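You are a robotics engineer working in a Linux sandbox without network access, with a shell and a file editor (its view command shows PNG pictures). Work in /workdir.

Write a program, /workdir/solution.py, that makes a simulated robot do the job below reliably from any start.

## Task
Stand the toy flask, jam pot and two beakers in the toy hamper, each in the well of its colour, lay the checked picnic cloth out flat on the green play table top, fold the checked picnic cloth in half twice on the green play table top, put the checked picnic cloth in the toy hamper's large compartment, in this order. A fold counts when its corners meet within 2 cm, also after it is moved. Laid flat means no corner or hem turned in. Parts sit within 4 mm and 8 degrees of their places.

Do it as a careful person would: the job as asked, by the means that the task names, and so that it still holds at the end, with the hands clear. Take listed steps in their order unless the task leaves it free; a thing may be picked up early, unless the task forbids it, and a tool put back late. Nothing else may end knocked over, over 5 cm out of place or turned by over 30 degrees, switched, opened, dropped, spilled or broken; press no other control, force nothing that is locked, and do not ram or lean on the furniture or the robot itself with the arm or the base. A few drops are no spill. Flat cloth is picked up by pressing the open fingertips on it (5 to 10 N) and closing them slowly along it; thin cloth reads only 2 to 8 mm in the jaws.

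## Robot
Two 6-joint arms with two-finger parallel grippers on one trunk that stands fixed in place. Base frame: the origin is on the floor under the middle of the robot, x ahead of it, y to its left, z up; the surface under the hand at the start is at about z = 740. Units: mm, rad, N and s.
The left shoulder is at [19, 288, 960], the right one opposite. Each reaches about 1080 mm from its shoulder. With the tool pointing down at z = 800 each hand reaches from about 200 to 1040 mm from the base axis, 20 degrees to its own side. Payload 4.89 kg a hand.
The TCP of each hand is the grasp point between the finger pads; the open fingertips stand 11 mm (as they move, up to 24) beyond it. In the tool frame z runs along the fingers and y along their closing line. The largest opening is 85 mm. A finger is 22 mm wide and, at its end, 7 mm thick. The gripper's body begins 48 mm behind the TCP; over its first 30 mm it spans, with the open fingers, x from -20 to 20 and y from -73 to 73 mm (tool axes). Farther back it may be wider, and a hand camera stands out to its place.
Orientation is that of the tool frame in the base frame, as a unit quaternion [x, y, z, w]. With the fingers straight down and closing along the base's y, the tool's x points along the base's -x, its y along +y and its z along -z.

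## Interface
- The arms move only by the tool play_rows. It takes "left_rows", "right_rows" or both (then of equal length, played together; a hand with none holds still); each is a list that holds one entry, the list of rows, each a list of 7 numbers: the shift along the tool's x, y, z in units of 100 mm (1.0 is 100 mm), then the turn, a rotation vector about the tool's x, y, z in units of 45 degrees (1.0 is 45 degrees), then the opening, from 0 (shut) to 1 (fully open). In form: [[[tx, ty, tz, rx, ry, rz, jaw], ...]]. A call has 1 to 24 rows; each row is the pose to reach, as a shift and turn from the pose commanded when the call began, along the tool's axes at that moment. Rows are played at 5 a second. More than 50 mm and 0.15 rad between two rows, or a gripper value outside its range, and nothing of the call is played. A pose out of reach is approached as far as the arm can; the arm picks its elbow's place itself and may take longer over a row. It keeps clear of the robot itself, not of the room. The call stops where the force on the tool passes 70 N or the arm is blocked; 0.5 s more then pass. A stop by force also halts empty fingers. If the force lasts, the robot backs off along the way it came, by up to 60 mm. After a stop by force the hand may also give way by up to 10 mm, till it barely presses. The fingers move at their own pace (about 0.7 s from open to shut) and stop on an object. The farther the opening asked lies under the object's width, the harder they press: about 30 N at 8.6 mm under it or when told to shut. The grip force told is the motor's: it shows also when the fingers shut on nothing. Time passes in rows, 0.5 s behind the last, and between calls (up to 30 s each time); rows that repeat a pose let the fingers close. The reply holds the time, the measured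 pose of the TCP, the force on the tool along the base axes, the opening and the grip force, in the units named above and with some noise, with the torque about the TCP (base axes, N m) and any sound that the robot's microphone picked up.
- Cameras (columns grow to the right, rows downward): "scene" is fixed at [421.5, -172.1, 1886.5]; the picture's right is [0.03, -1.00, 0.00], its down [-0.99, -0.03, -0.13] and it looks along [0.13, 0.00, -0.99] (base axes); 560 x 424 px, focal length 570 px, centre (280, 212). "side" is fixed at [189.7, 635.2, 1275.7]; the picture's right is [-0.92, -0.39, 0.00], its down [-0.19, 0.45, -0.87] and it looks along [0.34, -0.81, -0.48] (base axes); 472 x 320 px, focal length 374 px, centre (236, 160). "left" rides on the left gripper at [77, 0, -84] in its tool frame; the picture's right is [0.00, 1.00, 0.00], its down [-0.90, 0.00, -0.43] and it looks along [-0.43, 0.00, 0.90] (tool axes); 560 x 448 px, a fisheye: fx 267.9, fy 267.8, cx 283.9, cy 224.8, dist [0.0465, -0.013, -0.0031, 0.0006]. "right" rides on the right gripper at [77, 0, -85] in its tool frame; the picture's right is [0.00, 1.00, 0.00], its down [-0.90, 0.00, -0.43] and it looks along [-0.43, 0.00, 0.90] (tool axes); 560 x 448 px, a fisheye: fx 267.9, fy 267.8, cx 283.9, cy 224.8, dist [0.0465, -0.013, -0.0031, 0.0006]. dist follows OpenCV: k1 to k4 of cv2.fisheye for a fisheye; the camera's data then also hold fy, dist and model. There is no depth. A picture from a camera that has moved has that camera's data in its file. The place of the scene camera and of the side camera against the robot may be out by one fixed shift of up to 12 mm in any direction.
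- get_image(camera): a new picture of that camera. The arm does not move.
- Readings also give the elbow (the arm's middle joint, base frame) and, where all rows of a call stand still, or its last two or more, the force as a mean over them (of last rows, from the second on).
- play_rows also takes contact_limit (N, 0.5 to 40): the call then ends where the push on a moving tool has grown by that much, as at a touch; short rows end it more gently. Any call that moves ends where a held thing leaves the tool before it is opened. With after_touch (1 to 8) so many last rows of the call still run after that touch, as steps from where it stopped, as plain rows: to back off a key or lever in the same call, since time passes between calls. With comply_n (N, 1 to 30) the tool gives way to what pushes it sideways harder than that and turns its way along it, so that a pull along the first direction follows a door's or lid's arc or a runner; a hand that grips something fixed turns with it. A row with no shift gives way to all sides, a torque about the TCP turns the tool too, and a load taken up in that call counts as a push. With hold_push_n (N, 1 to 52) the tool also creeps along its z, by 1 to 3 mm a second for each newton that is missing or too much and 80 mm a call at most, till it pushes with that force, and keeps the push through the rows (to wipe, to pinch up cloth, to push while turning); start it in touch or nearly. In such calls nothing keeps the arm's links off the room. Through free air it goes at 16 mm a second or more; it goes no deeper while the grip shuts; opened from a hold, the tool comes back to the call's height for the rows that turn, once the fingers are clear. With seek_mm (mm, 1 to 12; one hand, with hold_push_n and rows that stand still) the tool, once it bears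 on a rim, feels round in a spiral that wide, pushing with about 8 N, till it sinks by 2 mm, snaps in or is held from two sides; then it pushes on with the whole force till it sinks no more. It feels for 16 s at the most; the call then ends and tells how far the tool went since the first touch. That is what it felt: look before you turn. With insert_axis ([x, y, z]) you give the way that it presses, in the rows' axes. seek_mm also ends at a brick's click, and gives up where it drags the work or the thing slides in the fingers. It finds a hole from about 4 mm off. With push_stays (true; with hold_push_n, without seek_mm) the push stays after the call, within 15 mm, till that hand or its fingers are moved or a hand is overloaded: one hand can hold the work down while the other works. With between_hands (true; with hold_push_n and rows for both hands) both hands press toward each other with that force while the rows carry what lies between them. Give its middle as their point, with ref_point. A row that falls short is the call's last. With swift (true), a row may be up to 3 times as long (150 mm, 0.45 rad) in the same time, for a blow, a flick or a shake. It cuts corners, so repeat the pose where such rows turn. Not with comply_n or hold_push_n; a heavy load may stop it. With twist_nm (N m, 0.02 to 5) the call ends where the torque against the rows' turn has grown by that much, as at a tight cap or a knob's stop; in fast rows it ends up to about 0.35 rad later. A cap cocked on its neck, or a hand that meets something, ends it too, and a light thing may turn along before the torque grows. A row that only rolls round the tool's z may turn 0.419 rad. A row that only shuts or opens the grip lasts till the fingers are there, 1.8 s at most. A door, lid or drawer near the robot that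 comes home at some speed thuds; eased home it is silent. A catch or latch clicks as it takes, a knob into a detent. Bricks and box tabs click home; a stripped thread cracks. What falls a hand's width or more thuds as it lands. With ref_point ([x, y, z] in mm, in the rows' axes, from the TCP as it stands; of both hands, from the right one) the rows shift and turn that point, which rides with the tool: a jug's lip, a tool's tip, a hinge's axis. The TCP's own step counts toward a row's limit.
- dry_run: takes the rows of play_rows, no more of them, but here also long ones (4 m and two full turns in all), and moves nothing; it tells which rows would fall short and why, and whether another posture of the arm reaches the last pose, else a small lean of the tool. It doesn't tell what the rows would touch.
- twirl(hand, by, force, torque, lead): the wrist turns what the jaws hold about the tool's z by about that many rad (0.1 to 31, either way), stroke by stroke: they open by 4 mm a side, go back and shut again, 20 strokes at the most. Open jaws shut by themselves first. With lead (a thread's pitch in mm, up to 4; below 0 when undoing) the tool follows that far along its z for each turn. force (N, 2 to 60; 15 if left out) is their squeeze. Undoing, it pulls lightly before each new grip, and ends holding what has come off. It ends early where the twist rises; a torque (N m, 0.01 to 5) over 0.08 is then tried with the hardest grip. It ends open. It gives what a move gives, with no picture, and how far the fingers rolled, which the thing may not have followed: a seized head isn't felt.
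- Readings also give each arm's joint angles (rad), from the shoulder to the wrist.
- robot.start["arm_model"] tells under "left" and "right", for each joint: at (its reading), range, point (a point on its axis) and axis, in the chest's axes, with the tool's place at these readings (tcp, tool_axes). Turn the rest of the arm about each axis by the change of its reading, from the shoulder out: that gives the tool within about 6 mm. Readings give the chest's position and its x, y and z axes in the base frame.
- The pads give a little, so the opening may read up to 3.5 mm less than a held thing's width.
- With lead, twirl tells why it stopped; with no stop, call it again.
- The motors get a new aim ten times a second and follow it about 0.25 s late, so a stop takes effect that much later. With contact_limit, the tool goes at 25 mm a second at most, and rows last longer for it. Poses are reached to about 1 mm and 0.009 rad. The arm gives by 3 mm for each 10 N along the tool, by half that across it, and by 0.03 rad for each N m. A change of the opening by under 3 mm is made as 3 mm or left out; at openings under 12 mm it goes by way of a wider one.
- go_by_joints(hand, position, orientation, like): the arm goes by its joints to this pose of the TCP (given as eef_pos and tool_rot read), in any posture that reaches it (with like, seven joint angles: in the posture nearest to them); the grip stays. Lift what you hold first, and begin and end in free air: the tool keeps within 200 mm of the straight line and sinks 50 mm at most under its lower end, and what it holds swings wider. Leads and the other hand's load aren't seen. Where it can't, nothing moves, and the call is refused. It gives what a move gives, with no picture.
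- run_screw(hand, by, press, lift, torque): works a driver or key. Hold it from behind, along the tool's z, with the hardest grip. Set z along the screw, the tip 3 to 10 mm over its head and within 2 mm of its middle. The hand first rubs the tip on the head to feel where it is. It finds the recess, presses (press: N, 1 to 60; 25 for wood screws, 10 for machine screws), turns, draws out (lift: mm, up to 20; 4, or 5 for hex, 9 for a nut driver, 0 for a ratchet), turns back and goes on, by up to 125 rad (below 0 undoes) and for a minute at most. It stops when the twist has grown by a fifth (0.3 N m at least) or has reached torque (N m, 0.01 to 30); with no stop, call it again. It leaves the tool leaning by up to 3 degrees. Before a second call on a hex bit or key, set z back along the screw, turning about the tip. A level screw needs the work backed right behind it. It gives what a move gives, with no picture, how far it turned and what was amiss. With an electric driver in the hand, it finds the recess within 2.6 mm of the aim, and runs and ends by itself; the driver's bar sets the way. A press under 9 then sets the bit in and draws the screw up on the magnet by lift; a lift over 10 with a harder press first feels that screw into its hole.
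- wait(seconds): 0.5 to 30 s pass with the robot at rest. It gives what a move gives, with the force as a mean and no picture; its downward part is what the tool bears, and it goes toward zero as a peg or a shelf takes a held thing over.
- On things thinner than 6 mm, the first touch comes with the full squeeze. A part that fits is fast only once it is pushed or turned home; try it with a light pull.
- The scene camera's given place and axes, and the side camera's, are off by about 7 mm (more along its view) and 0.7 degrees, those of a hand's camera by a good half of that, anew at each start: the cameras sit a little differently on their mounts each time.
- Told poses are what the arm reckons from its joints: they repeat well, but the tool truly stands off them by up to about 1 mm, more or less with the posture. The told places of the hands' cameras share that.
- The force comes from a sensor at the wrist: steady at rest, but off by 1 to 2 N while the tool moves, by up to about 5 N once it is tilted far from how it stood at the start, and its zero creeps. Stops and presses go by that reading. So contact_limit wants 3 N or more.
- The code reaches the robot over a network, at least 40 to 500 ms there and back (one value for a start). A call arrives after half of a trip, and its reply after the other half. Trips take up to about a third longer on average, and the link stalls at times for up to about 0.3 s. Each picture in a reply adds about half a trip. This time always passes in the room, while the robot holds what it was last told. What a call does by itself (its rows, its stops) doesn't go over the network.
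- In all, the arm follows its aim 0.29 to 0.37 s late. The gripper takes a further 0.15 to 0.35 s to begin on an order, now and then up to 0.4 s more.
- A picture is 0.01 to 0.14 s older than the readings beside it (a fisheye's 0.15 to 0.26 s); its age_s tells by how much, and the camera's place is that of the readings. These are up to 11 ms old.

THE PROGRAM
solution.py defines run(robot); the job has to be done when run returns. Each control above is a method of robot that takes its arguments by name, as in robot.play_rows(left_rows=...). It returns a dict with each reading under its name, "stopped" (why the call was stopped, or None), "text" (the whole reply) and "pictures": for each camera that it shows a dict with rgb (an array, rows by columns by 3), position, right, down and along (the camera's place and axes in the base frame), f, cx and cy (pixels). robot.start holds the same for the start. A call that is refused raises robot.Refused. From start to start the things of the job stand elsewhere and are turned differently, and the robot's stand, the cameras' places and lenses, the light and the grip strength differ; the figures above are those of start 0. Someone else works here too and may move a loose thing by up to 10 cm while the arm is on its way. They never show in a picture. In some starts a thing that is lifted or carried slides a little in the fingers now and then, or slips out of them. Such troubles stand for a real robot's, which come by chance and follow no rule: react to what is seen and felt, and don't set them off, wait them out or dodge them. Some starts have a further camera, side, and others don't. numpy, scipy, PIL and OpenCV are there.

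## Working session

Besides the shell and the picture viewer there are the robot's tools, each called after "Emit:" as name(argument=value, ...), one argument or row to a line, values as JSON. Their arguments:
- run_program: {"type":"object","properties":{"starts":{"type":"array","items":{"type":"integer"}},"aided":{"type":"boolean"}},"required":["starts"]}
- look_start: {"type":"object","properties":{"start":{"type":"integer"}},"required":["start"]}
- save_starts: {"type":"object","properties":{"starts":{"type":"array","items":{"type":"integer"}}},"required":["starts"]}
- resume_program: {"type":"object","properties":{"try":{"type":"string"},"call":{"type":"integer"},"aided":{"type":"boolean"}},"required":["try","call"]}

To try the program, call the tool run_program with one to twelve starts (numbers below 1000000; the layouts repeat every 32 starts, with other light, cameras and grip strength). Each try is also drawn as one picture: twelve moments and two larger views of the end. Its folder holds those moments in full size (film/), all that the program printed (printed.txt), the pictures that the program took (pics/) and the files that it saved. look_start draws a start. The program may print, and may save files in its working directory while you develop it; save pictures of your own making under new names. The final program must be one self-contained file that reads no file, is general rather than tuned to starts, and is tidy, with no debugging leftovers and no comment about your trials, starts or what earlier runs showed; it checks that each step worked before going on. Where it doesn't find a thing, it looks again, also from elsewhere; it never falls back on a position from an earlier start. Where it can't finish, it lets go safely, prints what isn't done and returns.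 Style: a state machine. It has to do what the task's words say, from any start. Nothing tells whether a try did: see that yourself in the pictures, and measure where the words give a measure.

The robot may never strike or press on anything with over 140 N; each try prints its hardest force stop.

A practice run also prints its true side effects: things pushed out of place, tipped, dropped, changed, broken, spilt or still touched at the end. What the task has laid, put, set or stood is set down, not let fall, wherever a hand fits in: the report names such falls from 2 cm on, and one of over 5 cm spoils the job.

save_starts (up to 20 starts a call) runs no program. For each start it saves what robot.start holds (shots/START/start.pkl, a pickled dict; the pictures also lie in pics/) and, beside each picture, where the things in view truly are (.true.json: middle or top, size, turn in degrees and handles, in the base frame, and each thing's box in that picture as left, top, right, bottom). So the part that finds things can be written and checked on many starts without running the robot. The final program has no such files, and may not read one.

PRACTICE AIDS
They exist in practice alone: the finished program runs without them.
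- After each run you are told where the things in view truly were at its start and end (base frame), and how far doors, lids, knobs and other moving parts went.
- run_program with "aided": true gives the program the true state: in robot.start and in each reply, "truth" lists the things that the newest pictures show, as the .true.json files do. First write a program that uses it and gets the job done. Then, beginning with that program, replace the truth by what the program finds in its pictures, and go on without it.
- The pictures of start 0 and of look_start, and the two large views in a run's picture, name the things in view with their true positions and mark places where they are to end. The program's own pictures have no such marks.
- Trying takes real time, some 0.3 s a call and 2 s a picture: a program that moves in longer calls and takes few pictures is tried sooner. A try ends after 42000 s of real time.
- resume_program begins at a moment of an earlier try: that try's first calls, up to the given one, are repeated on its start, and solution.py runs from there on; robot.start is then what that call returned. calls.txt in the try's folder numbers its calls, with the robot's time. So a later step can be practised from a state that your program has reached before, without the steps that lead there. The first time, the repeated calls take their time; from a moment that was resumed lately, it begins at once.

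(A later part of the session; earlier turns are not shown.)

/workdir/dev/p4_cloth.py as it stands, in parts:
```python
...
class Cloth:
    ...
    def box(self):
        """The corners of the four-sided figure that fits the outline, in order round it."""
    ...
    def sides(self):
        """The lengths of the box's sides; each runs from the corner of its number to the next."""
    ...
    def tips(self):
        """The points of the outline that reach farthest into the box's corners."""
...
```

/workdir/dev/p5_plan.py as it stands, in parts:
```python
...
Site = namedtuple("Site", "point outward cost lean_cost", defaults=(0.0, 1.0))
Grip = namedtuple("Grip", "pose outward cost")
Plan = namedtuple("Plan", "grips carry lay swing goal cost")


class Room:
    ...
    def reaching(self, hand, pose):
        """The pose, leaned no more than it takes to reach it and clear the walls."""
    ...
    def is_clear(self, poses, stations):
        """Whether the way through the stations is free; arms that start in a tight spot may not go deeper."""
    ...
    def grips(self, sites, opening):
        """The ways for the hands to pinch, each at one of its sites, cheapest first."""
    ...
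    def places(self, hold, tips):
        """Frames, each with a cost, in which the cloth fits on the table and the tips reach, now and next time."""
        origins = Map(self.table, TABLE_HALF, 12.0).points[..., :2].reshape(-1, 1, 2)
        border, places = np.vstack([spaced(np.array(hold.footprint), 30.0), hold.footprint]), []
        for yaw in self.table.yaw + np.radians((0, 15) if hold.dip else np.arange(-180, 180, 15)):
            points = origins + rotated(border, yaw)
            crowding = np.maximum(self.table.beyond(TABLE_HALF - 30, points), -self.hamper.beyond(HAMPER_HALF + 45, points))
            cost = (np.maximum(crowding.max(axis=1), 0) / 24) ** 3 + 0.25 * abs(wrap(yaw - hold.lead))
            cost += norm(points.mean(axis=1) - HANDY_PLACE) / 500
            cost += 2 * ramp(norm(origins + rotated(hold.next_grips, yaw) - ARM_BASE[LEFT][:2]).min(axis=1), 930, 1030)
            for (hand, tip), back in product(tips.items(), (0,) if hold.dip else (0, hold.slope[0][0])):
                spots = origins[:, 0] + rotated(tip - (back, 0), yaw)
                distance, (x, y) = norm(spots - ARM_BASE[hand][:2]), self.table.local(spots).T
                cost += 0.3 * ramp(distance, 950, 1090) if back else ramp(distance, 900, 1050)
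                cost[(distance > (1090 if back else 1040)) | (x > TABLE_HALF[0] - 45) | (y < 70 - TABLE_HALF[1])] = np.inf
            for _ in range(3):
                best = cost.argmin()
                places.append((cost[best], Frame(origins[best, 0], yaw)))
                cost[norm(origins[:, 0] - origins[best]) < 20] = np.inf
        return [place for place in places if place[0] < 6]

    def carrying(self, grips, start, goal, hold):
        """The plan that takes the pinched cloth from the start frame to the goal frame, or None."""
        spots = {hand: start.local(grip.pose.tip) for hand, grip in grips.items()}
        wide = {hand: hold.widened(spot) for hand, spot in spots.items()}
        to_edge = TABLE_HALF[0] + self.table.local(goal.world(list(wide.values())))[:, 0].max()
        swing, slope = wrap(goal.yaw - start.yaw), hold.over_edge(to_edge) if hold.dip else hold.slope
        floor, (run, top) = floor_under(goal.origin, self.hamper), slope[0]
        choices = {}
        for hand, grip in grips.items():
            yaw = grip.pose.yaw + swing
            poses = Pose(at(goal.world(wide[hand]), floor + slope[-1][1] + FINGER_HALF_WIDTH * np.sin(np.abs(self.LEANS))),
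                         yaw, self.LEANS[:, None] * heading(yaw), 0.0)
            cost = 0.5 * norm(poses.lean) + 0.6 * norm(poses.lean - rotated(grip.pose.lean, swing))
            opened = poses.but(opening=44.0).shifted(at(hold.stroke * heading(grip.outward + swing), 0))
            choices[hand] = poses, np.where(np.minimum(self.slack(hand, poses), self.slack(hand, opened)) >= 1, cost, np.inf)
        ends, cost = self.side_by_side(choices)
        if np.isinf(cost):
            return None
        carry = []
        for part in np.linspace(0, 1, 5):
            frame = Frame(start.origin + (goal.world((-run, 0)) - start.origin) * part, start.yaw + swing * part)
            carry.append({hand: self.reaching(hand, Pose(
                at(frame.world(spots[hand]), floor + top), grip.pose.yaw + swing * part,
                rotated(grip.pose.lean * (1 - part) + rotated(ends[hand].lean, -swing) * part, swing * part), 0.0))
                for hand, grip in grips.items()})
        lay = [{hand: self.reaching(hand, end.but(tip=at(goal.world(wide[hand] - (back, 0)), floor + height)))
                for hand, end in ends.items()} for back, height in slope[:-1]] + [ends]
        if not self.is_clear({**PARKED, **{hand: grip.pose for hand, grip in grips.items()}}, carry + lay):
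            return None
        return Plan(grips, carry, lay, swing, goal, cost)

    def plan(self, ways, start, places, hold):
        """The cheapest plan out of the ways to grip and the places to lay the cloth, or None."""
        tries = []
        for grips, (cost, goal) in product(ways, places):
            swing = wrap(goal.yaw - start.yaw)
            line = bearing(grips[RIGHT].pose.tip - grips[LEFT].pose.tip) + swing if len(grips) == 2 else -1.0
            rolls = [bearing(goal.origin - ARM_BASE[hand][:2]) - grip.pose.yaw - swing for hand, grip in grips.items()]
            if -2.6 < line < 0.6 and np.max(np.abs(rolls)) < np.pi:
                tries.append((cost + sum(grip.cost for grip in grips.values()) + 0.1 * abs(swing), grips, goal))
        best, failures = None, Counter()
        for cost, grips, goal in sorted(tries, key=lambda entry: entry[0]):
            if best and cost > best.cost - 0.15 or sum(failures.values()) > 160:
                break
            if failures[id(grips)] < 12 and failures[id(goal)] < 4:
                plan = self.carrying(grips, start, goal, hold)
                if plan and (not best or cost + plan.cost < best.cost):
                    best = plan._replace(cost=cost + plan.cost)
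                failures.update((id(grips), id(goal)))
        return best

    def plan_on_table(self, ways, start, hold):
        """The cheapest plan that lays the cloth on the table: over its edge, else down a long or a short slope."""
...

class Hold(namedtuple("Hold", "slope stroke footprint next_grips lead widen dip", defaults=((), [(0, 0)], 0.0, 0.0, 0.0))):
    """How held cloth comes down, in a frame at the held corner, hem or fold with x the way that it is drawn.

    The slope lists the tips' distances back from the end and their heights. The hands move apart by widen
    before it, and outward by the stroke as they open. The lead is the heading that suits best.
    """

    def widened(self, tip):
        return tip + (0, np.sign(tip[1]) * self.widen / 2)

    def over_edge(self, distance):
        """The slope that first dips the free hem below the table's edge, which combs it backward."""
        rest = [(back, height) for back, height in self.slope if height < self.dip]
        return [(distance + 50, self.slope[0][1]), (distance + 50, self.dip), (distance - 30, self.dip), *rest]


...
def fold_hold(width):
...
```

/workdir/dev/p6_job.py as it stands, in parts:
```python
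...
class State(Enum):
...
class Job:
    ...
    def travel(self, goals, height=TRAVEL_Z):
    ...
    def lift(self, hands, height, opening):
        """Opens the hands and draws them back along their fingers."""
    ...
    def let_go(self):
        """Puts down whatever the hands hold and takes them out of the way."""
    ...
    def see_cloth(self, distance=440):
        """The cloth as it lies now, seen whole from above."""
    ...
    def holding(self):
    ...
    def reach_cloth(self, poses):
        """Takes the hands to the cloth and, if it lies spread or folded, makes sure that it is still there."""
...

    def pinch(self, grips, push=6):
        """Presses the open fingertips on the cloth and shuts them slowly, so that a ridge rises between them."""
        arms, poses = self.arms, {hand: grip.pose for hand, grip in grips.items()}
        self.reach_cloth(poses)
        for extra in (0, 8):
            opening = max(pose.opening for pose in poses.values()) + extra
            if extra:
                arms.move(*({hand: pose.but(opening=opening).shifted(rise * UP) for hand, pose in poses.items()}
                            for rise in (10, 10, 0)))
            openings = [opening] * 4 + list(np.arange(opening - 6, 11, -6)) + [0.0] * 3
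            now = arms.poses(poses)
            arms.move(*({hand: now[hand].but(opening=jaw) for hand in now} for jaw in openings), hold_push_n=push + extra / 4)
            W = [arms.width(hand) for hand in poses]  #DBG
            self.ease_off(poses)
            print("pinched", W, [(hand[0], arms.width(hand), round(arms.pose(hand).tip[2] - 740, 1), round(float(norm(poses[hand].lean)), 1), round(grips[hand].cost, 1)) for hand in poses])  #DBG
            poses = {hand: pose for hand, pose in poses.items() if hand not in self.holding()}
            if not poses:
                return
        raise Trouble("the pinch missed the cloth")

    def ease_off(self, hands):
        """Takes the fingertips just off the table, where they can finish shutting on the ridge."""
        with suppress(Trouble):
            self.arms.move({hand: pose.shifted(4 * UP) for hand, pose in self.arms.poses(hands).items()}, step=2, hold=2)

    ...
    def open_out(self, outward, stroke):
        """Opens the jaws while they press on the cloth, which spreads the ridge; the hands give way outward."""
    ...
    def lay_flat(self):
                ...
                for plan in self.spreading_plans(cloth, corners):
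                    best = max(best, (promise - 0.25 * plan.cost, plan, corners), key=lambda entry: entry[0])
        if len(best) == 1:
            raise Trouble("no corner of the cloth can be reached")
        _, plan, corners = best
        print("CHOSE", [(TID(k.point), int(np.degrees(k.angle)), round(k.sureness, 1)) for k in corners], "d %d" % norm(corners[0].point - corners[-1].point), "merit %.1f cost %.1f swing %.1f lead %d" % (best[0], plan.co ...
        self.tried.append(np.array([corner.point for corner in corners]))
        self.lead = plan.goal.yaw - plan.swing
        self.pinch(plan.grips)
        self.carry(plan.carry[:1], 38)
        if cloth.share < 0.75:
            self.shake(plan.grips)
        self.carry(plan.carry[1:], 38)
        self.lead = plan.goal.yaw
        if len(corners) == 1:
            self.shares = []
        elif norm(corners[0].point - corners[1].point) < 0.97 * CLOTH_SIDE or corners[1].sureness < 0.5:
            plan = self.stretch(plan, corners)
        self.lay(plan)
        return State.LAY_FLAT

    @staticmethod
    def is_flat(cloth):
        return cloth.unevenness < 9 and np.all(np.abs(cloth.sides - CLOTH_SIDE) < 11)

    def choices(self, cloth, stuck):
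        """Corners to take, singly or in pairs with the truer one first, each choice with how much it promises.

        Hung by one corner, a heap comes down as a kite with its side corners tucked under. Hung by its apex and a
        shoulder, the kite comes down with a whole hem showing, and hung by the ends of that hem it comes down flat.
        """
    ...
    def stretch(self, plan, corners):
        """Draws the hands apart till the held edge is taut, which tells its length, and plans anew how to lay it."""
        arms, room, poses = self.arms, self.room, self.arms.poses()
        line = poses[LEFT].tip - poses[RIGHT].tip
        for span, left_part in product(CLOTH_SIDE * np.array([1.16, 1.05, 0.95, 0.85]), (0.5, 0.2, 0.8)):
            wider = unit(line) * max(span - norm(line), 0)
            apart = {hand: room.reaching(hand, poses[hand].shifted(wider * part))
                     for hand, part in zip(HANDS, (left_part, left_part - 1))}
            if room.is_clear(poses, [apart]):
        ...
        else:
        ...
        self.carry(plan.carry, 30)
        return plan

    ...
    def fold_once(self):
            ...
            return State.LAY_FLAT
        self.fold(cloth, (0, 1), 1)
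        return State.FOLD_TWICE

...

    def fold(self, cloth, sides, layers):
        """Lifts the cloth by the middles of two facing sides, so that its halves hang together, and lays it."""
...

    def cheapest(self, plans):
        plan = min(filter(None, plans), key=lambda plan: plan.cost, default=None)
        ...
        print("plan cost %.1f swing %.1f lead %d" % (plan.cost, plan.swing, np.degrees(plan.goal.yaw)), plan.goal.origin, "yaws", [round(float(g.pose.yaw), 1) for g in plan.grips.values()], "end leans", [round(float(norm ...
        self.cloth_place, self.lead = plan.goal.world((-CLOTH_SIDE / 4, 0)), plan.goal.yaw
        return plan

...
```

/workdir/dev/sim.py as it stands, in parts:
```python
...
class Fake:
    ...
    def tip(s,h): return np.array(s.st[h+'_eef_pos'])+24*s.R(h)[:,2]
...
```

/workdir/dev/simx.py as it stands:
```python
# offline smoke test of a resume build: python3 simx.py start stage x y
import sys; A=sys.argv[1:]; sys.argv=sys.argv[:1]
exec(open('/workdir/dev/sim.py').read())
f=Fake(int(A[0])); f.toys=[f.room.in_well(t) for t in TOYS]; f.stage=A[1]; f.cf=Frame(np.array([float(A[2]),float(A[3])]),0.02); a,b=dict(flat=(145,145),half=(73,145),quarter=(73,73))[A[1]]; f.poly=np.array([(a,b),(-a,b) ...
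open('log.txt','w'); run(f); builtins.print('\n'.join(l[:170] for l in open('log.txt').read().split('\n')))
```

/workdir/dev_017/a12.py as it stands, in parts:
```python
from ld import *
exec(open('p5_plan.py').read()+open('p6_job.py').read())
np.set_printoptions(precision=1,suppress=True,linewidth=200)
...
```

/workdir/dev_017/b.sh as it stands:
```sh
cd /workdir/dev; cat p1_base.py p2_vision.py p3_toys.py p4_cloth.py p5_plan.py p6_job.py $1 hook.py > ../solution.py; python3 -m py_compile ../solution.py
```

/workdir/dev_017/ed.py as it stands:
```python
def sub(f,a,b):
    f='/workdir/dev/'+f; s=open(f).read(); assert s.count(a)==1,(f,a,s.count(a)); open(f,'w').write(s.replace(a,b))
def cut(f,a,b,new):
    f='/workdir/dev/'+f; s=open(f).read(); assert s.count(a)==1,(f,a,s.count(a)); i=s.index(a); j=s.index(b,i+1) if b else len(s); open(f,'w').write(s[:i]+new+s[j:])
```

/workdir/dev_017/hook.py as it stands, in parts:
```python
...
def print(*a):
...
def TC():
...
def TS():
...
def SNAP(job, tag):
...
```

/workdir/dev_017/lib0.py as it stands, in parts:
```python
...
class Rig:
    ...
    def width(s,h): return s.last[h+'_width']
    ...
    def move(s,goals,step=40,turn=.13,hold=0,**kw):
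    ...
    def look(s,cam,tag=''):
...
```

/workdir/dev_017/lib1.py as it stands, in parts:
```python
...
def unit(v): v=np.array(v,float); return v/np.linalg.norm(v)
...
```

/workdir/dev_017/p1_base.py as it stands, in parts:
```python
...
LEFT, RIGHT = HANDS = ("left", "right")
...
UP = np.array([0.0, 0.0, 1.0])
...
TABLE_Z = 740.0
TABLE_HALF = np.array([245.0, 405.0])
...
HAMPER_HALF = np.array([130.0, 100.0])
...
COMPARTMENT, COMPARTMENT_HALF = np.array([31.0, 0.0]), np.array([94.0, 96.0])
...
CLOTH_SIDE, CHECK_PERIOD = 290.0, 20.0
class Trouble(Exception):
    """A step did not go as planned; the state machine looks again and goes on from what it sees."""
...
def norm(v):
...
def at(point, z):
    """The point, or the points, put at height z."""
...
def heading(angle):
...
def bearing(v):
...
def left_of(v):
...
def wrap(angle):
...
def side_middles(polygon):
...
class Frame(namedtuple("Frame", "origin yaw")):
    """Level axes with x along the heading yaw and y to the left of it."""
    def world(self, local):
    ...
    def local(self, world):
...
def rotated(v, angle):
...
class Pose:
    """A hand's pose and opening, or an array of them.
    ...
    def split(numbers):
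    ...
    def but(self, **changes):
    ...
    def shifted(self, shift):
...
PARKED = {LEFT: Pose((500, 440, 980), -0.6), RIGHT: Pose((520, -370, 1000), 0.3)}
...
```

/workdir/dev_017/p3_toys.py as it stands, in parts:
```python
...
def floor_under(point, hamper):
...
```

View /workdir/dev/m.png

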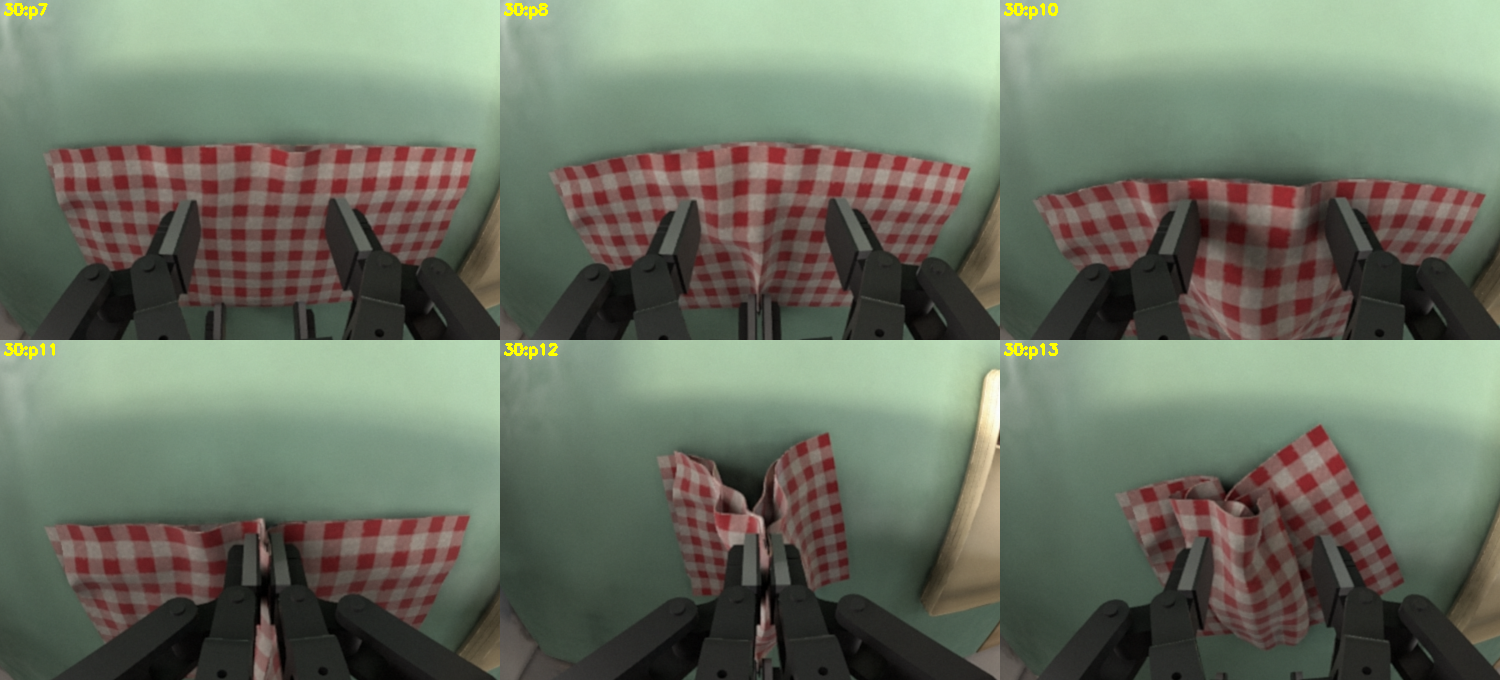

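```bash
cd /workdir/dev; cat > e.py <<'EOF'
from ed import *
f='p5_plan.py'
sub(f,'''np.radians((0, 15) if hold.dip else np.arange(-180, 180, 15)):''','''np.radians(hold.headings if hold.dip else np.arange(-180, 180, 15)):''')
cut(f,'''        to_edge = TABLE_HALF[0]''','''        choices = {}
        for hand, grip in grips.items():''','''        swing, floor = wrap(goal.yaw - start.yaw), floor_under(goal.origin, self.hamper)
        track = self.track(goal, hold, list(wide.values()))
        first, top = track[0]
        first_swing = wrap(first.yaw - start.yaw)
        swing = first_swing + goal.yaw - first.yaw
''')
sub(f,'''        swing, floor = wrap(goal.yaw - start.yaw), floor_under(goal.origin, self.hamper)
        track = self.track(goal, hold, list(wide.values()))
''','''        track, floor = self.track(goal, hold, list(wide.values())), floor_under(goal.origin, self.hamper)
''')
sub(f,'''floor + slope[-1][1] + FINGER''','''floor + track[-1][1] + FINGER''')
cut(f,'''        carry = []
''','''        if not self.is_clear({**PARKED''','''
        def station(frame, tips, height, part=1.0):
            turned = frame.yaw - first.yaw + first_swing
            return {hand: self.reaching(hand, Pose(
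                at(frame.world(tips[hand]), floor + height), grip.pose.yaw + turned,
                rotated(grip.pose.lean * (1 - part) + rotated(ends[hand].lean, -swing) * part, turned), 0.0))
                for hand, grip in grips.items()}

        carry = [station(Frame(start.origin + (first.origin - start.origin) * part, first.yaw - first_swing * (1 - part)),
                         spots, top, part) for part in np.linspace(0, 1, 5)]
        lay = [station(frame, wide, height) for frame, height in track[:-1]] + [ends]
''')
sub(f,'''    def carrying(self''','''    def track(self, goal, hold, tips):
        """The frames and heights that held cloth is drawn through to the goal.

        With a dip, the free hem first hangs below the table's near edge, which combs it backward.
        """
        if not hold.dip:
            return [(Frame(goal.world((-back, 0)), goal.yaw), height) for back, height in hold.slope]
        landing = [(back, height) for back, height in hold.slope if height < hold.dip]
        track = self.track(goal, Hold(landing, 0), tips)
        while self.table.local(track[0][0].world(tips))[:, 0].max() > -TABLE_HALF[0] - 40:
            (origin, yaw), _ = track[0]
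            bend = np.clip(self.table.yaw - yaw, -0.12, 0.12)
            track.insert(0, (Frame(origin - 20 * heading(yaw + bend / 2), yaw + bend), hold.dip))
        return [(track[0][0], hold.slope[0][1]), *track[:-len(landing):3], *track[-len(landing):]]

    def carrying(self''')
cut(f,'''
    def over_edge''','''

INSET =''','')
sub(f,'''"slope stroke footprint next_grips lead widen dip", defaults=((), [(0, 0)], 0.0, 0.0, 0.0))''','''"slope stroke footprint next_grips lead widen dip headings",
                      defaults=((), [(0, 0)], 0.0, 0.0, 0.0, (0, 15)))''')
sub(f,'''            swing = wrap(goal.yaw - start.yaw)
            line =''','''            swing = wrap(goal.yaw - start.yaw)
            line  =''')
sub(f,'line  =','line =')
f='p6_job.py'
cut(f,'''    def pinch(self, grips''','''    def ease_off''','''    def pinch(self, poses, push=5, layers=1):
        """Presses the open fingertips on the cloth and shuts them slowly, so that a ridge rises between them."""
        arms = self.arms
        for extra in (0, 6, 12):
            opening = max(pose.opening for pose in poses.values()) + extra
            if extra and layers > 1:
                self.open_out(dict.fromkeys(poses, 0.0), 0)
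            if extra:
                arms.move(*({hand: pose.but(opening=opening).shifted(rise * UP) for hand, pose in poses.items()}
                            for rise in (10, 10, 0)))
            openings = [opening] * 4 + list(np.arange(opening - 6, 11, -6)) + [0.0] * 3
            now = arms.poses(poses)
            with suppress(Trouble):
                arms.move(*({hand: now[hand].but(opening=jaw) for hand in now} for jaw in openings), hold_push_n=push + extra / 6)
            W = [arms.width(hand) for hand in poses]  #DBG
            self.ease_off(poses)
            print("pinched", W, [(hand[0], arms.width(hand), round(arms.pose(hand).tip[2] - 740, 1), round(float(norm(poses[hand].lean)), 1)) for hand in poses])  #DBG
            poses = {hand: pose for hand, pose in poses.items()
                     if hand not in self.holding() or layers > 1 and not 1.5 < arms.width(hand) / layers < 3.0}
            if not poses:
                return
        if any(hand not in self.holding() for hand in poses):
            raise Trouble("the pinch missed the cloth")

''')
sub(f,'''        self.pinch(plan.grips)
        self.carry(plan.carry[:1], 38)''','''        self.reach_cloth(plan.poses)
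        self.pinch(plan.poses)
        self.carry(plan.carry[:1], 38)''')
sub('p5_plan.py','''Plan = namedtuple("Plan", "grips carry lay swing goal cost")
''','''

class Plan(namedtuple("Plan", "grips carry lay swing goal cost")):
    """How the cloth is gripped, and the stations that carry it and lay it down, turned by the swing."""

    @property
    def poses(self):
        return {hand: grip.pose for hand, grip in self.grips.items()}
''')
cut(f,'''        self.fold(cloth, (0, 1), 1)''','''    @staticmethod
    def is_folded''','''        plan = self.cheapest(self.room.plan_on_table(ways, start, fold_hold(CLOTH_SIDE))
                             for side in (0, 1) for ways, start in self.fold_grips(cloth, side, 48.0))
        self.reach_cloth(plan.poses)
        self.pinch(plan.poses)
        self.fold(plan)
        return State.FOLD_TWICE

    def fold_twice(self):
        """The fold is pinched first and raised, so that both layers are already bent where they lie loose."""
        room, cloth = self.room, self.see_cloth(360)
        long = int(cloth.sides.argmax()) % 2
        if not self.is_folded(cloth, np.roll([1.0, 0.5, 1.0, 0.5], long)):
            return State.LAY_FLAT
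        hold = fold_hold(CLOTH_SIDE / 2)
        places = [(gap / 100, Frame(room.hamper.world(COMPARTMENT - (0, HAMPER_HALF[1] + gap)), room.hamper.yaw + np.pi / 2))
                  for gap in (70, 90)]
        choices = list(self.fold_grips(cloth, long, 56.0))
        plan = self.cheapest(room.plan(ways, start, [(cost + extra, goal) for cost, goal in places], kind)
                             for ways, start in choices for kind, extra in ((hold, 0), (hold._replace(dip=0.0), 3)))
        loose, folded = sorted(HANDS, key=lambda hand: plan.poses[hand].tip[:2] @ heading(self.lead))
        self.reach_cloth({loose: plan.poses[loose].shifted(20 * UP), folded: plan.poses[folded]})
        self.pinch({folded: plan.poses[folded]}, 5, 2)
        self.arms.move({folded: self.arms.pose(folded).shifted(30 * UP)}, {loose: plan.poses[loose]}, step=15)
        self.pinch({loose: plan.poses[loose]}, 4, 2)
        self.fold(plan)
        return State.PACK

''')
cut(f,'''    def fold(self, cloth''','''    def cheapest''','''    def fold_grips(self, cloth, side, opening):
        """Ways to pinch the middles of that side and of the one that faces it, each with its frame on the fold."""
        for (left, right), way in product(permutations(side_middles(cloth.box)[side::2]), (1, -1)):
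            start, sites = Frame((left + right) / 2, bearing(way * left_of(left - right))), {}
            for hand, point in zip(HANDS, (left, right)):
                loose = norm(left - right) < 0.75 * CLOTH_SIDE and (point - start.origin) @ heading(self.lead) < 0
                spot = point + (21 if loose else 14) * unit(start.origin - point)
                sites[hand] = [Site(at(spot, TABLE_Z + 6), start.yaw, 0.0, 3.0 if loose else 0.7)]
            yield self.room.grips(sites, opening), start

    def fold(self, plan):
        """Lifts the cloth by its middle line, so that its halves hang together, and lays it."""
        self.carry(plan.carry, 22)
        SNAP(self, "hung")  #DBG
        self.cloth_place, self.lead = plan.goal.world((-CLOTH_SIDE / 4, 0)), plan.goal.yaw
        self.arms.move(*plan.lay, step=21)
        self.lift(HANDS, 35, 30.0)

''')
sub(f,'''        self.cloth_place, self.lead = plan.goal.world((-CLOTH_SIDE / 4, 0)), plan.goal.yaw
        return plan''','''        return plan''')
EOF
python3 e.py; cat > x2.py <<'EOF'

def LR(job, tag, cams=("right",)):
    for c in cams: job.arms.look(c)
    print(" ", tag, TS(), (job.arms.pose(RIGHT).tip - (0, 0, 740)).round(1), job.arms.width(RIGHT))
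def spine(job):
    job.cloth = None; cloth = job.see_cloth(300); lead = job.lead
    ends = cloth.box[np.argsort(cloth.box @ heading(lead))[2:]]; across = left_of(ends[0] - ends[1])
    return Frame(ends.mean(axis=0), bearing(across * np.sign(across @ heading(lead))))
def scoop(job, lean, w=40.0):
    arms = job.arms; s = spine(job); back = -heading(s.yaw)
    def pose(x, z): return Pose(at(s.world((x - w / 2 * np.cos(lean), 0)), TABLE_Z + z + (w / 2 + 7) * np.sin(lean) - 2.0), s.yaw - np.pi / 2, lean * back, w)
    lo = 1.5 if lean > 0.2 else 6
    job.travel({RIGHT: pose(6, 25)}); arms.move({RIGHT: pose(6, lo)}, {}, {RIGHT: pose(-14, lo)}, step=10); LR(job, "under %.1f" % lean)
    arms.move({RIGHT: pose(-28, lo + 14)}, step=7); LR(job, "raised")
    arms.move(*({RIGHT: pose(-28, lo + 14).but(opening=j)} for j in (32., 24., 16., 0., 0., 0.))); LR(job, "shut")
    return s
def exp(job):
    arms = job.arms
    job.fold_once(); job.fold_twice()
    for lean in (0.55, 0.0, 0.3):
        try:
            s = scoop(job, lean)
            def p(x, z): return {RIGHT: Pose(at(s.world((x, 0)), TABLE_Z + z), s.yaw - np.pi / 2, (0, 0), 0.0)}
            if lean != 0.3:
                arms.move(p(-35, 40), p(-8, 14), step=15); job.lift([RIGHT], 35, 30.0); continue
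            s = Frame(job.room.hamper.world(COMPARTMENT), np.pi / 2)
            arms.move(p(-190, 60), p(-150, 75), p(-70, 75), step=18); LR(job, "rim", ("side",))
            arms.move(p(10, 50), p(66, 18), step=18); LR(job, "laid", ("side",)); job.lift([RIGHT], 35, 30.0)
            job.cloth_place = s.origin
        except Trouble as t: print("TROUBLE", t); job.let_go()
    spine(job)
    return State.DONE
EOF
python3 rs.py 17 30 DONE x2.py; python3 simx.py 30 flat 613 -312 | head -40
```

```text
[0 p-1 0s] == SURVEY
[2 p0 4s] SEE  share 1.05 True [297. 296. 297. 296.] unev 2.4
[2 p0 4s] plan cost 0.5 swing -0.0 lead 0 [ 693.6 -306.1] yaws [-1.5, -1.5] end leans [0.0, 0.0]
[4 p1 9s] moved? 0 0
[6 p1 18s] pinched [2.0, 2.0] [('l', 2.0, 10.0, 0.0), ('r', 2.0, 10.0, 0.0)]
[11 p2 35s] SEE  share 0.53 True [297. 149. 296. 150.] unev 1.8
[11 p2 35s] plan cost 1.5 swing -0.0 lead 89 [ 630.2 -187.2] yaws [0.0, 0.0] end leans [0.0, 0.5]
[13 p3 41s] moved? 0 0
[15 p3 50s] pinched [2.0] [('r', 2.0, 15.3, 0.5)]
[17 p3 58s] opened [(15.3, 0.0)]
[21 p3 71s] pinched [2.0] [('r', 2.0, 15.3, 0.5)]
[23 p3 80s] opened [(15.3, 0.0)]
[27 p3 93s] pinched [2.0] [('r', 2.0, 15.3, 0.5)]
[30 p3 104s] pinched [2.0] [('l', 2.0, 10.0, 0.0)]
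[32 p3 112s] opened [(10.0, 0.0)]
[36 p3 125s] pinched [2.0] [('l', 2.0, 10.0, 0.0)]
[38 p3 133s] opened [(10.0, 0.0)]
[42 p3 146s] pinched [2.0] [('l', 2.0, 10.0, 0.0)]
[49 p4 169s] SEE  share 0.27 True [148. 149. 148. 149.] unev 1.8
[52 p5 173s]   under 0.6  [ 628.9 -205.7   13.6] 40.00015
[54 p6 175s]   raised  [ 628.4 -219.7   27.6] 40.00015
[56 p7 177s]   shut  [ 628.4 -219.7   27.6] 0.0
[60 p8 183s] SEE  share 0.27 True [148. 149. 148. 149.] unev 1.8
[63 p9 187s]   under 0.0  [ 629.  -208.8    4. ] 40.00015
[65 p10 189s]   raised  [ 628.5 -222.8   18. ] 40.00015
[67 p11 191s]   shut  [ 628.5 -222.8   18. ] 0.0
[71 p12 197s] SEE  share 0.27 True [148. 149. 148. 149.] unev 1.8
[74 p13 202s]   under 0.3  [ 629.1 -207.9    7.5] 40.00015
[76 p14 203s]   raised  [ 628.6 -221.9   21.5] 40.00015
[78 p15 205s]   shut  [ 628.6 -221.9   21.5] 0.0
[80 p16 208s]   rim  [630.6 -87.2  75. ] 0.0
[82 p17 211s]   laid  [630.6  48.8  18. ] 0.0
[85 p18 215s] SEE  share 0.27 True [147. 149. 147. 150.] unev 2.2
[86 p18 218s] real 11
```

Emit:
resume_program(
  try="017_start30",
  call=118,
  aided=true,
)

```text
start 30: the program ran to its end; ended at 438 s after 69 calls; force stops 0; side effects: none; picture: runs/020_start30/film.png
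truly, at the start (base frame, mm): toy flask middle [469.0, -226.0, 781.0], turned -65.0 degrees; toy beaker middle [624.0, -231.0, 765.0], turned 148.0 degrees; toy beaker middle [553.0, -190.0, 765.0], turned 81.0 degrees; toy jam pot middle [724.0, -240.0, 764.0], turned -108.0 degrees; checked picnic cloth middle [539.0, -430.0, 761.0], its own corners [[464.0, -455.0, 741.0], [431.0, -377.0, 741.0], [480.0, -404.0, 782.0], [643.0, -490.0, 742.0]], 22% lying open; green play table top top [675.0, -285.0, 740.0], turned 90.0 degrees; toy hamper's large compartment top [632.0, -17.0, 744.0], turned 90.0 degrees; toy hamper middle [600.0, -17.0, 755.0], turned -90.0 degrees
truly, at the end (base frame, mm): toy flask middle [503.0, 55.0, 785.0], turned -70.0 degrees; toy beaker middle [503.0, 7.0, 769.0], turned 150.0 degrees; toy beaker middle [503.0, -41.0, 769.0], turned 70.0 degrees; toy jam pot middle [502.0, -89.0, 768.0], turned -115.0 degrees; checked picnic cloth middle [639.0, -197.0, 748.0], its own corners [[547.0, -254.0, 741.0], [587.0, -259.0, 741.0], [586.0, -257.0, 741.0], [550.0, -245.0, 742.0]], 24% lying open; green play table top top [675.0, -285.0, 740.0], turned 90.0 degrees; toy hamper's large compartment top [631.0, -17.0, 744.0], turned 90.0 degrees; small yellow t-shirt middle [527.0, 470.0, 762.0], its own corners (two of the hem, then the upper outer ends) [[476.0, 447.0, 743.0], [531.0, 476.0, 742.0], [559.0, 408.0, 741.0], [483.0, 585.0, 741.0]], the middle of its top edge [572.0, 505.0, 742.0], 22% lying open
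```

```bash
cd /workdir/dev; python3 lg.py 20 -w 200
```

```text
--- 30
2 p0 SEE 752,-465,1 764,-172,1 470,-158,1 466,-452,1 open 0.98 top 8 share 1.03 True [288. 293. 296. 298.] unev 4.3
2 p0 plan cost 0.5 swing 0.0 lead 0 [ 693.6 -306.1] yaws [-1.6, -1.6] end leans [0.0, 0.0]
4 p1 moved? 0 0
6 p1 pinched [2.4, 2.8] [('l', 2.4, 2.3, 0.0), ('r', 2.8, 2.6, 0.0)]
8 p2 hung 393,-461,36 380,-169,17 378,-159,19 369,-450,28 open 0.12 top 165
12 p3 SEE 580,-460,1 559,-167,1 561,-152,1 570,-448,2 open 0.51 top 17 share 0.53 True [304. 143. 299. 153.] unev 9.0
12 p3 plan cost 1.5 swing -0.0 lead 89 [ 630.2 -187.2] yaws [0.0, 0.0] end leans [0.0, 0.5]
14 p4 moved? 0 1
16 p4 pinched [4.0] [('r', 1.6, 9.4, 0.5)]
18 p4 opened [(4.5, 3.6)]
22 p4 pinched [2.4] [('r', 2.4, 7.8, 0.5)]
24 p4 opened [(4.1, 2.0)]
28 p4 pinched [2.8] [('r', 2.8, 8.3, 0.5)]
31 p4 pinched [2.8] [('l', 2.8, 4.2, 0.0)]
33 p4 opened [(-1.4, 5.0)]
37 p4 pinched [2.8] [('l', 2.8, 2.7, 0.0)]
39 p4 opened [(-1.2, 4.4)]
43 p4 pinched [3.6] [('l', 3.6, 3.3, 0.0)]
46 p5 hung 385,-332,54 391,-362,46 396,-360,45 375,-340,67 open 0.09 top 195
51 p6 SEE 551,-284,1 591,-288,1 588,-287,1 554,-274,2 open 0.26 top 41 share 0.27 True [186. 161. 145. 140.] unev 50.2
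54 p7 under 0.6 551,-284,1 591,-288,1 588,-287,1 554,-274,2 open 0.25 top 42 [ 642.3 -185.7   15.2] 40.0
56 p8 raised 551,-284,1 591,-288,1 588,-287,1 554,-274,2 open 0.24 top 48 [ 640.2 -201.    25.9] 40.0
58 p9 shut 551,-285,1 591,-288,1 588,-287,1 554,-275,2 open 0.23 top 50 [ 641.3 -200.6   27.8] 2.4
62 p10 SEE 547,-254,1 587,-259,1 586,-257,1 550,-245,2 open 0.24 top 42 share 0.26 True [182. 166. 149. 121.] unev 45.1
62 p10 TROUBLE there is no free way for the hands
65 p11 SEE 547,-254,1 587,-259,1 586,-257,1 550,-245,2 open 0.24 top 42 share 0.26 True [180. 164. 150. 118.] unev 42.3
65 p11 TROUBLE there is no free way for the hands
68 p12 SEE 547,-254,1 587,-259,1 586,-257,1 550,-245,2 open 0.24 top 42 share 0.26 True [176. 163. 152. 118.] unev 38.8
```

```bash
cd /workdir/dev; python3 crop.py 3 1 0 0 560 448 20:30:4,5,6,7,8,10
```

```text
(no output)
```

View /workdir/dev/m.png

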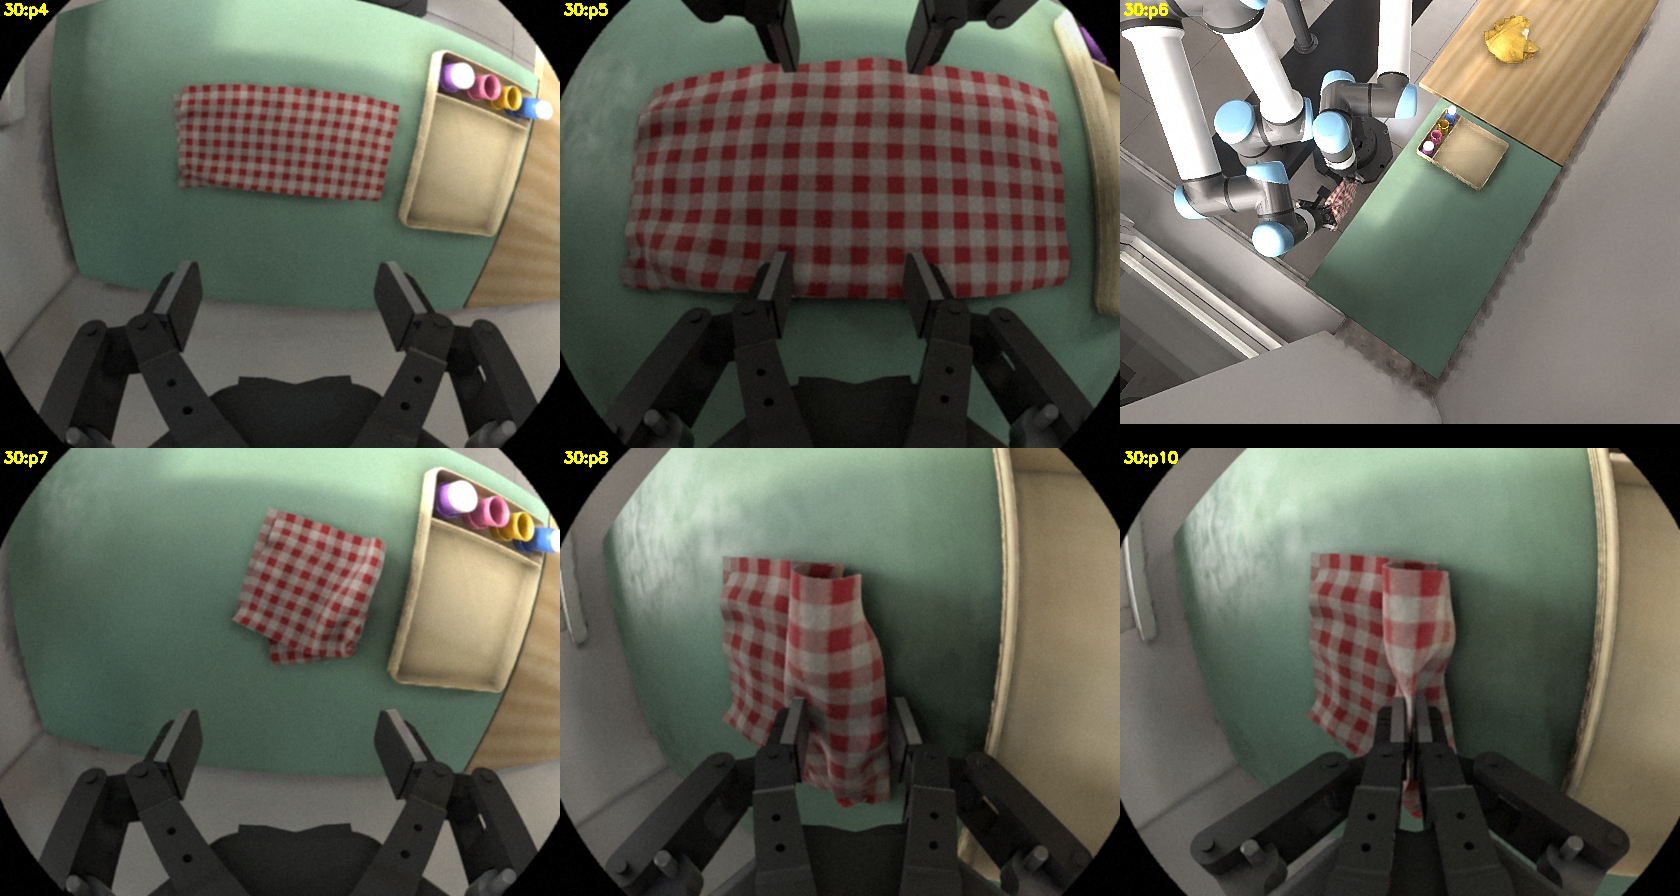

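```bash
cd /workdir/dev; cat > x3.py <<'EOF'

def LR(job, tag, cam="left"):
    job.arms.look(cam); c = TC()
    print(" ", tag, "bottom y %d %d top y %d %d" % (c[0, 1], c[1, 1], c[3, 1], c[2, 1]), "len %d %d" % (norm(c[0] - c[1]), norm(c[3] - c[2])), "top", TS().split()[-1], [round(job.arms.pose(h).tip[2] - 740, 1) for h in HANDS], [job.arms.width(h) for h in HANDS], job.arms.readings[cam + "_contact_force"])
def part(job, poses, push=4, stop=34, snap=False):
    arms = job.arms; now = arms.poses(poses); opening = max(p.opening for p in poses.values())
    arms.move(*({h: now[h].but(opening=j) for h in now} for j in [opening] * 4 + list(np.arange(opening - 6, stop, -6)) + [stop] * 2), hold_push_n=push)
    if snap: LR(job, "tent")
    up = {h: p.shifted(3 * UP) for h, p in arms.poses(poses).items()}
    arms.move(up, {}, *({h: p.but(opening=j) for h, p in up.items()} for j in list(np.arange(stop - 8, 12, -8)) + [0.0] * 3))
    print("pinched", [arms.width(h) for h in poses])
def exp(job):
    arms = job.arms
    grips = job.fold_grips; job.fold_grips = lambda c, s, o: grips(c, s, 60.0); job.pinch = lambda poses: part(job, poses)
    job.fold_once(); job.see_cloth()
    for row, opening, push, stop in ((6, 62.0, 4, 34), (3, 62.0, 2.5, 26), (9, 62.0, 7, 26)):
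        c = TC()[:, :2]; one, other = c[[0, 3]].mean(axis=0), c[[1, 2]].mean(axis=0); u = unit(other - one)
        f = Frame({6: (one + other) / 2, 3: one + 73 * u, 9: other - 73 * u}[row], bearing(-left_of(u)))
        P = {LEFT: Pose(at(f.world((18, 0)), 746), f.yaw, (0, 0), opening)}
        job.travel({**P, RIGHT: PARKED[RIGHT]}, 780); LR(job, "row %d push %.1f" % (row, push))
        try:
            part(job, P, push, stop, True); LR(job, "shut"); p = arms.pose(LEFT)
            arms.move({LEFT: p.shifted(22 * UP)}, step=11); LR(job, "up"); arms.move({LEFT: p.shifted(2 * UP)}, step=11)
            job.open_out({LEFT: 0.0}, 0); LR(job, "open")
        except Trouble as t: print("TROUBLE", t); job.lift([LEFT], 30, 50.0)
    c = TC()[2, :2]; p = Pose(at(c + (20, -18), 748), 0.0, (0, 0), 0.0)
    job.travel({LEFT: p}, 780); arms.move({LEFT: p}, hold=5, hold_push_n=3); LR(job, "pressed")
    p = arms.pose(LEFT); arms.move({LEFT: p.shifted((24, 0, 0))}, step=3, hold=1, hold_push_n=3); print(TS()); LR(job, "dragged"); print(TS())
    job.lift([LEFT], 30, 44.0)
    return State.DONE
EOF
python3 rs.py 17 30 DONE x3.py
```

```text
(no output)
```

Emit:
resume_program(
  try="017_start30",
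  call=118,
  aided=true,
)

```text
start 30: the program ran to its end; ended at 305 s after 26 calls; force stops 0; side effects: none; picture: runs/021_start30/film.png
truly, at the start (base frame, mm): toy flask middle [469.0, -226.0, 781.0], turned -65.0 degrees; toy beaker middle [624.0, -231.0, 765.0], turned 148.0 degrees; toy beaker middle [553.0, -190.0, 765.0], turned 81.0 degrees; toy jam pot middle [724.0, -240.0, 764.0], turned -108.0 degrees; checked picnic cloth middle [539.0, -430.0, 761.0], its own corners [[464.0, -455.0, 741.0], [431.0, -377.0, 741.0], [480.0, -404.0, 782.0], [643.0, -490.0, 742.0]], 22% lying open; green play table top top [675.0, -285.0, 740.0], turned 90.0 degrees; toy hamper's large compartment top [632.0, -17.0, 744.0], turned 90.0 degrees; toy hamper middle [600.0, -17.0, 755.0], turned -90.0 degrees
truly, at the end (base frame, mm): toy flask middle [503.0, 55.0, 785.0], turned -70.0 degrees; toy beaker middle [503.0, 7.0, 769.0], turned 150.0 degrees; toy beaker middle [503.0, -41.0, 769.0], turned 70.0 degrees; toy jam pot middle [502.0, -89.0, 768.0], turned -115.0 degrees; checked picnic cloth middle [630.0, -307.0, 741.0], its own corners [[560.0, -456.0, 741.0], [563.0, -160.0, 741.0], [562.0, -156.0, 742.0], [561.0, -452.0, 742.0]], 50% lying open; green play table top top [675.0, -285.0, 740.0], turned 90.0 degrees; toy hamper's large compartment top [631.0, -17.0, 744.0], turned 90.0 degrees; small yellow t-shirt middle [527.0, 470.0, 762.0], its own corners (two of the hem, then the upper outer ends) [[476.0, 447.0, 743.0], [531.0, 476.0, 742.0], [559.0, 408.0, 741.0], [483.0, 585.0, 741.0]], the middle of its top edge [572.0, 505.0, 742.0], 22% lying open
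```

```bash
cd /workdir/dev; python3 lg.py 21 -w 200; python3 crop.py 3 1.5 130 170 440 340 21:30:5,6,8,10,11,13,15,16,18
```

```text
--- 30
2 p0 SEE 752,-465,1 764,-172,1 470,-158,1 466,-452,1 open 0.98 top 8 share 1.03 True [288. 293. 297. 298.] unev 4.2
2 p0 plan cost 0.5 swing 0.0 lead 0 [ 693.6 -306.1] yaws [-1.6, -1.6] end leans [0.0, 0.0]
4 p1 moved? 0 0
6 p1 pinched [2.0, 2.0]
8 p2 hung 396,-456,18 386,-163,15 384,-157,16 389,-452,20 open 0.1 top 162
12 p3 SEE 560,-456,1 563,-160,1 562,-156,2 561,-452,2 open 0.5 top 8 share 0.53 True [147. 296. 150. 300.] unev 4.5
12 p3 T:find the table and the hamper: there is no free way for the hands
15 p4 SEE 560,-456,1 563,-160,1 562,-156,2 561,-452,2 open 0.5 top 8 share 0.54 True [148. 296. 150. 301.] unev 3.6
18 p5 SEE 560,-456,1 563,-160,1 562,-156,2 561,-452,2 open 0.5 top 8 share 0.53 True [301. 147. 296. 150.] unev 4.3
21 p6 SEE 560,-456,1 563,-160,1 562,-156,2 561,-452,2 open 0.5 top 8 share 0.53 True [301. 147. 295. 150.] unev 4.6
24 p7 SEE 560,-456,1 563,-160,1 562,-156,2 561,-452,2 open 0.5 top 8 share 0.53 True [300. 147. 295. 150.] unev 4.0
26 p7 Not done: find the table and the hamper;
```

View /workdir/dev/m.png

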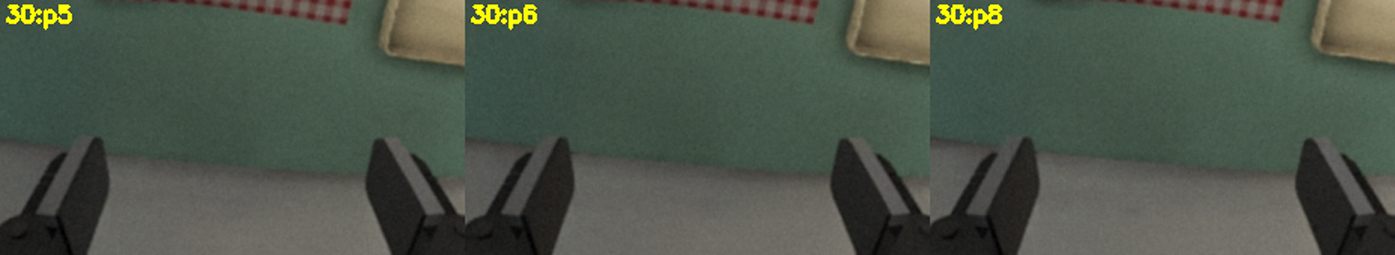

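```bash
cd /workdir/dev; sed -i 's/PARKED\[RIGHT\]}, 780)/PARKED[RIGHT]}, 845 if row == 6 else 785)/; s/job.travel({LEFT: p}, 780)/job.travel({LEFT: p}, 785)/' x3.py; echo 'Job.MOST_VISITS[State.SURVEY] = 1' >> x3.py; python3 rs.py 17 30 DONE x3.py
```

```text
(no output)
```

Emit:
resume_program(
  try="017_start30",
  call=118,
  aided=true,
)

```text
start 30: the program ran to its end; ended at 285 s after 14 calls; force stops 0; side effects: none; picture: runs/022_start30/film.png
truly, at the start (base frame, mm): toy flask middle [469.0, -226.0, 781.0], turned -65.0 degrees; toy beaker middle [624.0, -231.0, 765.0], turned 148.0 degrees; toy beaker middle [553.0, -190.0, 765.0], turned 81.0 degrees; toy jam pot middle [724.0, -240.0, 764.0], turned -108.0 degrees; checked picnic cloth middle [539.0, -430.0, 761.0], its own corners [[464.0, -455.0, 741.0], [431.0, -377.0, 741.0], [480.0, -404.0, 782.0], [643.0, -490.0, 742.0]], 22% lying open; green play table top top [675.0, -285.0, 740.0], turned 90.0 degrees; toy hamper's large compartment top [632.0, -17.0, 744.0], turned 90.0 degrees; toy hamper middle [600.0, -17.0, 755.0], turned -90.0 degrees
truly, at the end (base frame, mm): toy flask middle [503.0, 55.0, 785.0], turned -70.0 degrees; toy beaker middle [503.0, 7.0, 769.0], turned 150.0 degrees; toy beaker middle [503.0, -41.0, 769.0], turned 70.0 degrees; toy jam pot middle [502.0, -89.0, 768.0], turned -115.0 degrees; checked picnic cloth middle [635.0, -309.0, 742.0], its own corners [[578.0, -464.0, 741.0], [563.0, -169.0, 741.0], [561.0, -158.0, 741.0], [568.0, -451.0, 742.0]], 50% lying open; green play table top top [675.0, -285.0, 740.0], turned 90.0 degrees; toy hamper's large compartment top [631.0, -17.0, 744.0], turned 90.0 degrees;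 small yellow t-shirt middle [527.0, 470.0, 762.0], its own corners (two of the hem, then the upper outer ends) [[476.0, 447.0, 743.0], [531.0, 476.0, 742.0], [559.0, 408.0, 741.0], [483.0, 585.0, 741.0]], the middle of its top edge [572.0, 505.0, 742.0], 22% lying open
```

```bash
cd /workdir/dev; python3 lg.py 22 -w 200; python3 crop.py 3 1.5 130 170 440 340 22:30:5,6,8,10,11,13,15,16,18
```

```text
--- 30
2 p0 SEE 752,-465,1 764,-172,1 470,-158,1 466,-452,1 open 0.98 top 8 share 1.03 True [288. 293. 297. 298.] unev 4.2
2 p0 plan cost 0.5 swing 0.0 lead 0 [ 693.6 -306.1] yaws [-1.6, -1.6] end leans [0.0, 0.0]
4 p1 moved? 0 0
6 p1 pinched [2.0, 2.4]
8 p2 hung 395,-465,38 382,-173,16 377,-159,17 361,-451,28 open 0.11 top 167
12 p3 SEE 578,-464,1 563,-169,1 561,-158,1 568,-451,2 open 0.5 top 19 share 0.52 True [143. 298. 154. 301.] unev 31.3
12 p3 T:find the table and the hamper: there is no free way for the hands
14 p3 Not done: find the table and the hamper;Traceback (most recent call last):
  File "/workdir/dev/crop.py", line 11, in <module>
    mont(ims,nc,'/workdir/dev/m.png',sc)
    ~~~~^^^^^^^^^^^^^^^^^^^^^^^^^^^^^^^^
  File "/workdir/dev/mont.py", line 4, in mont
    h=max(i.shape[0] for i in ims);w=max(i.shape[1] for i in ims)
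ValueError: max() iterable argument is empty
```

View /workdir/dev/m.png

```text
The path /workdir/dev/m.png does not exist. Please provide a valid path.
```

```bash
cd /workdir/dev; python3 crop.py 3 1 0 0 560 448 21:30:2 22:30:2,4
```

```text
(no output)
```

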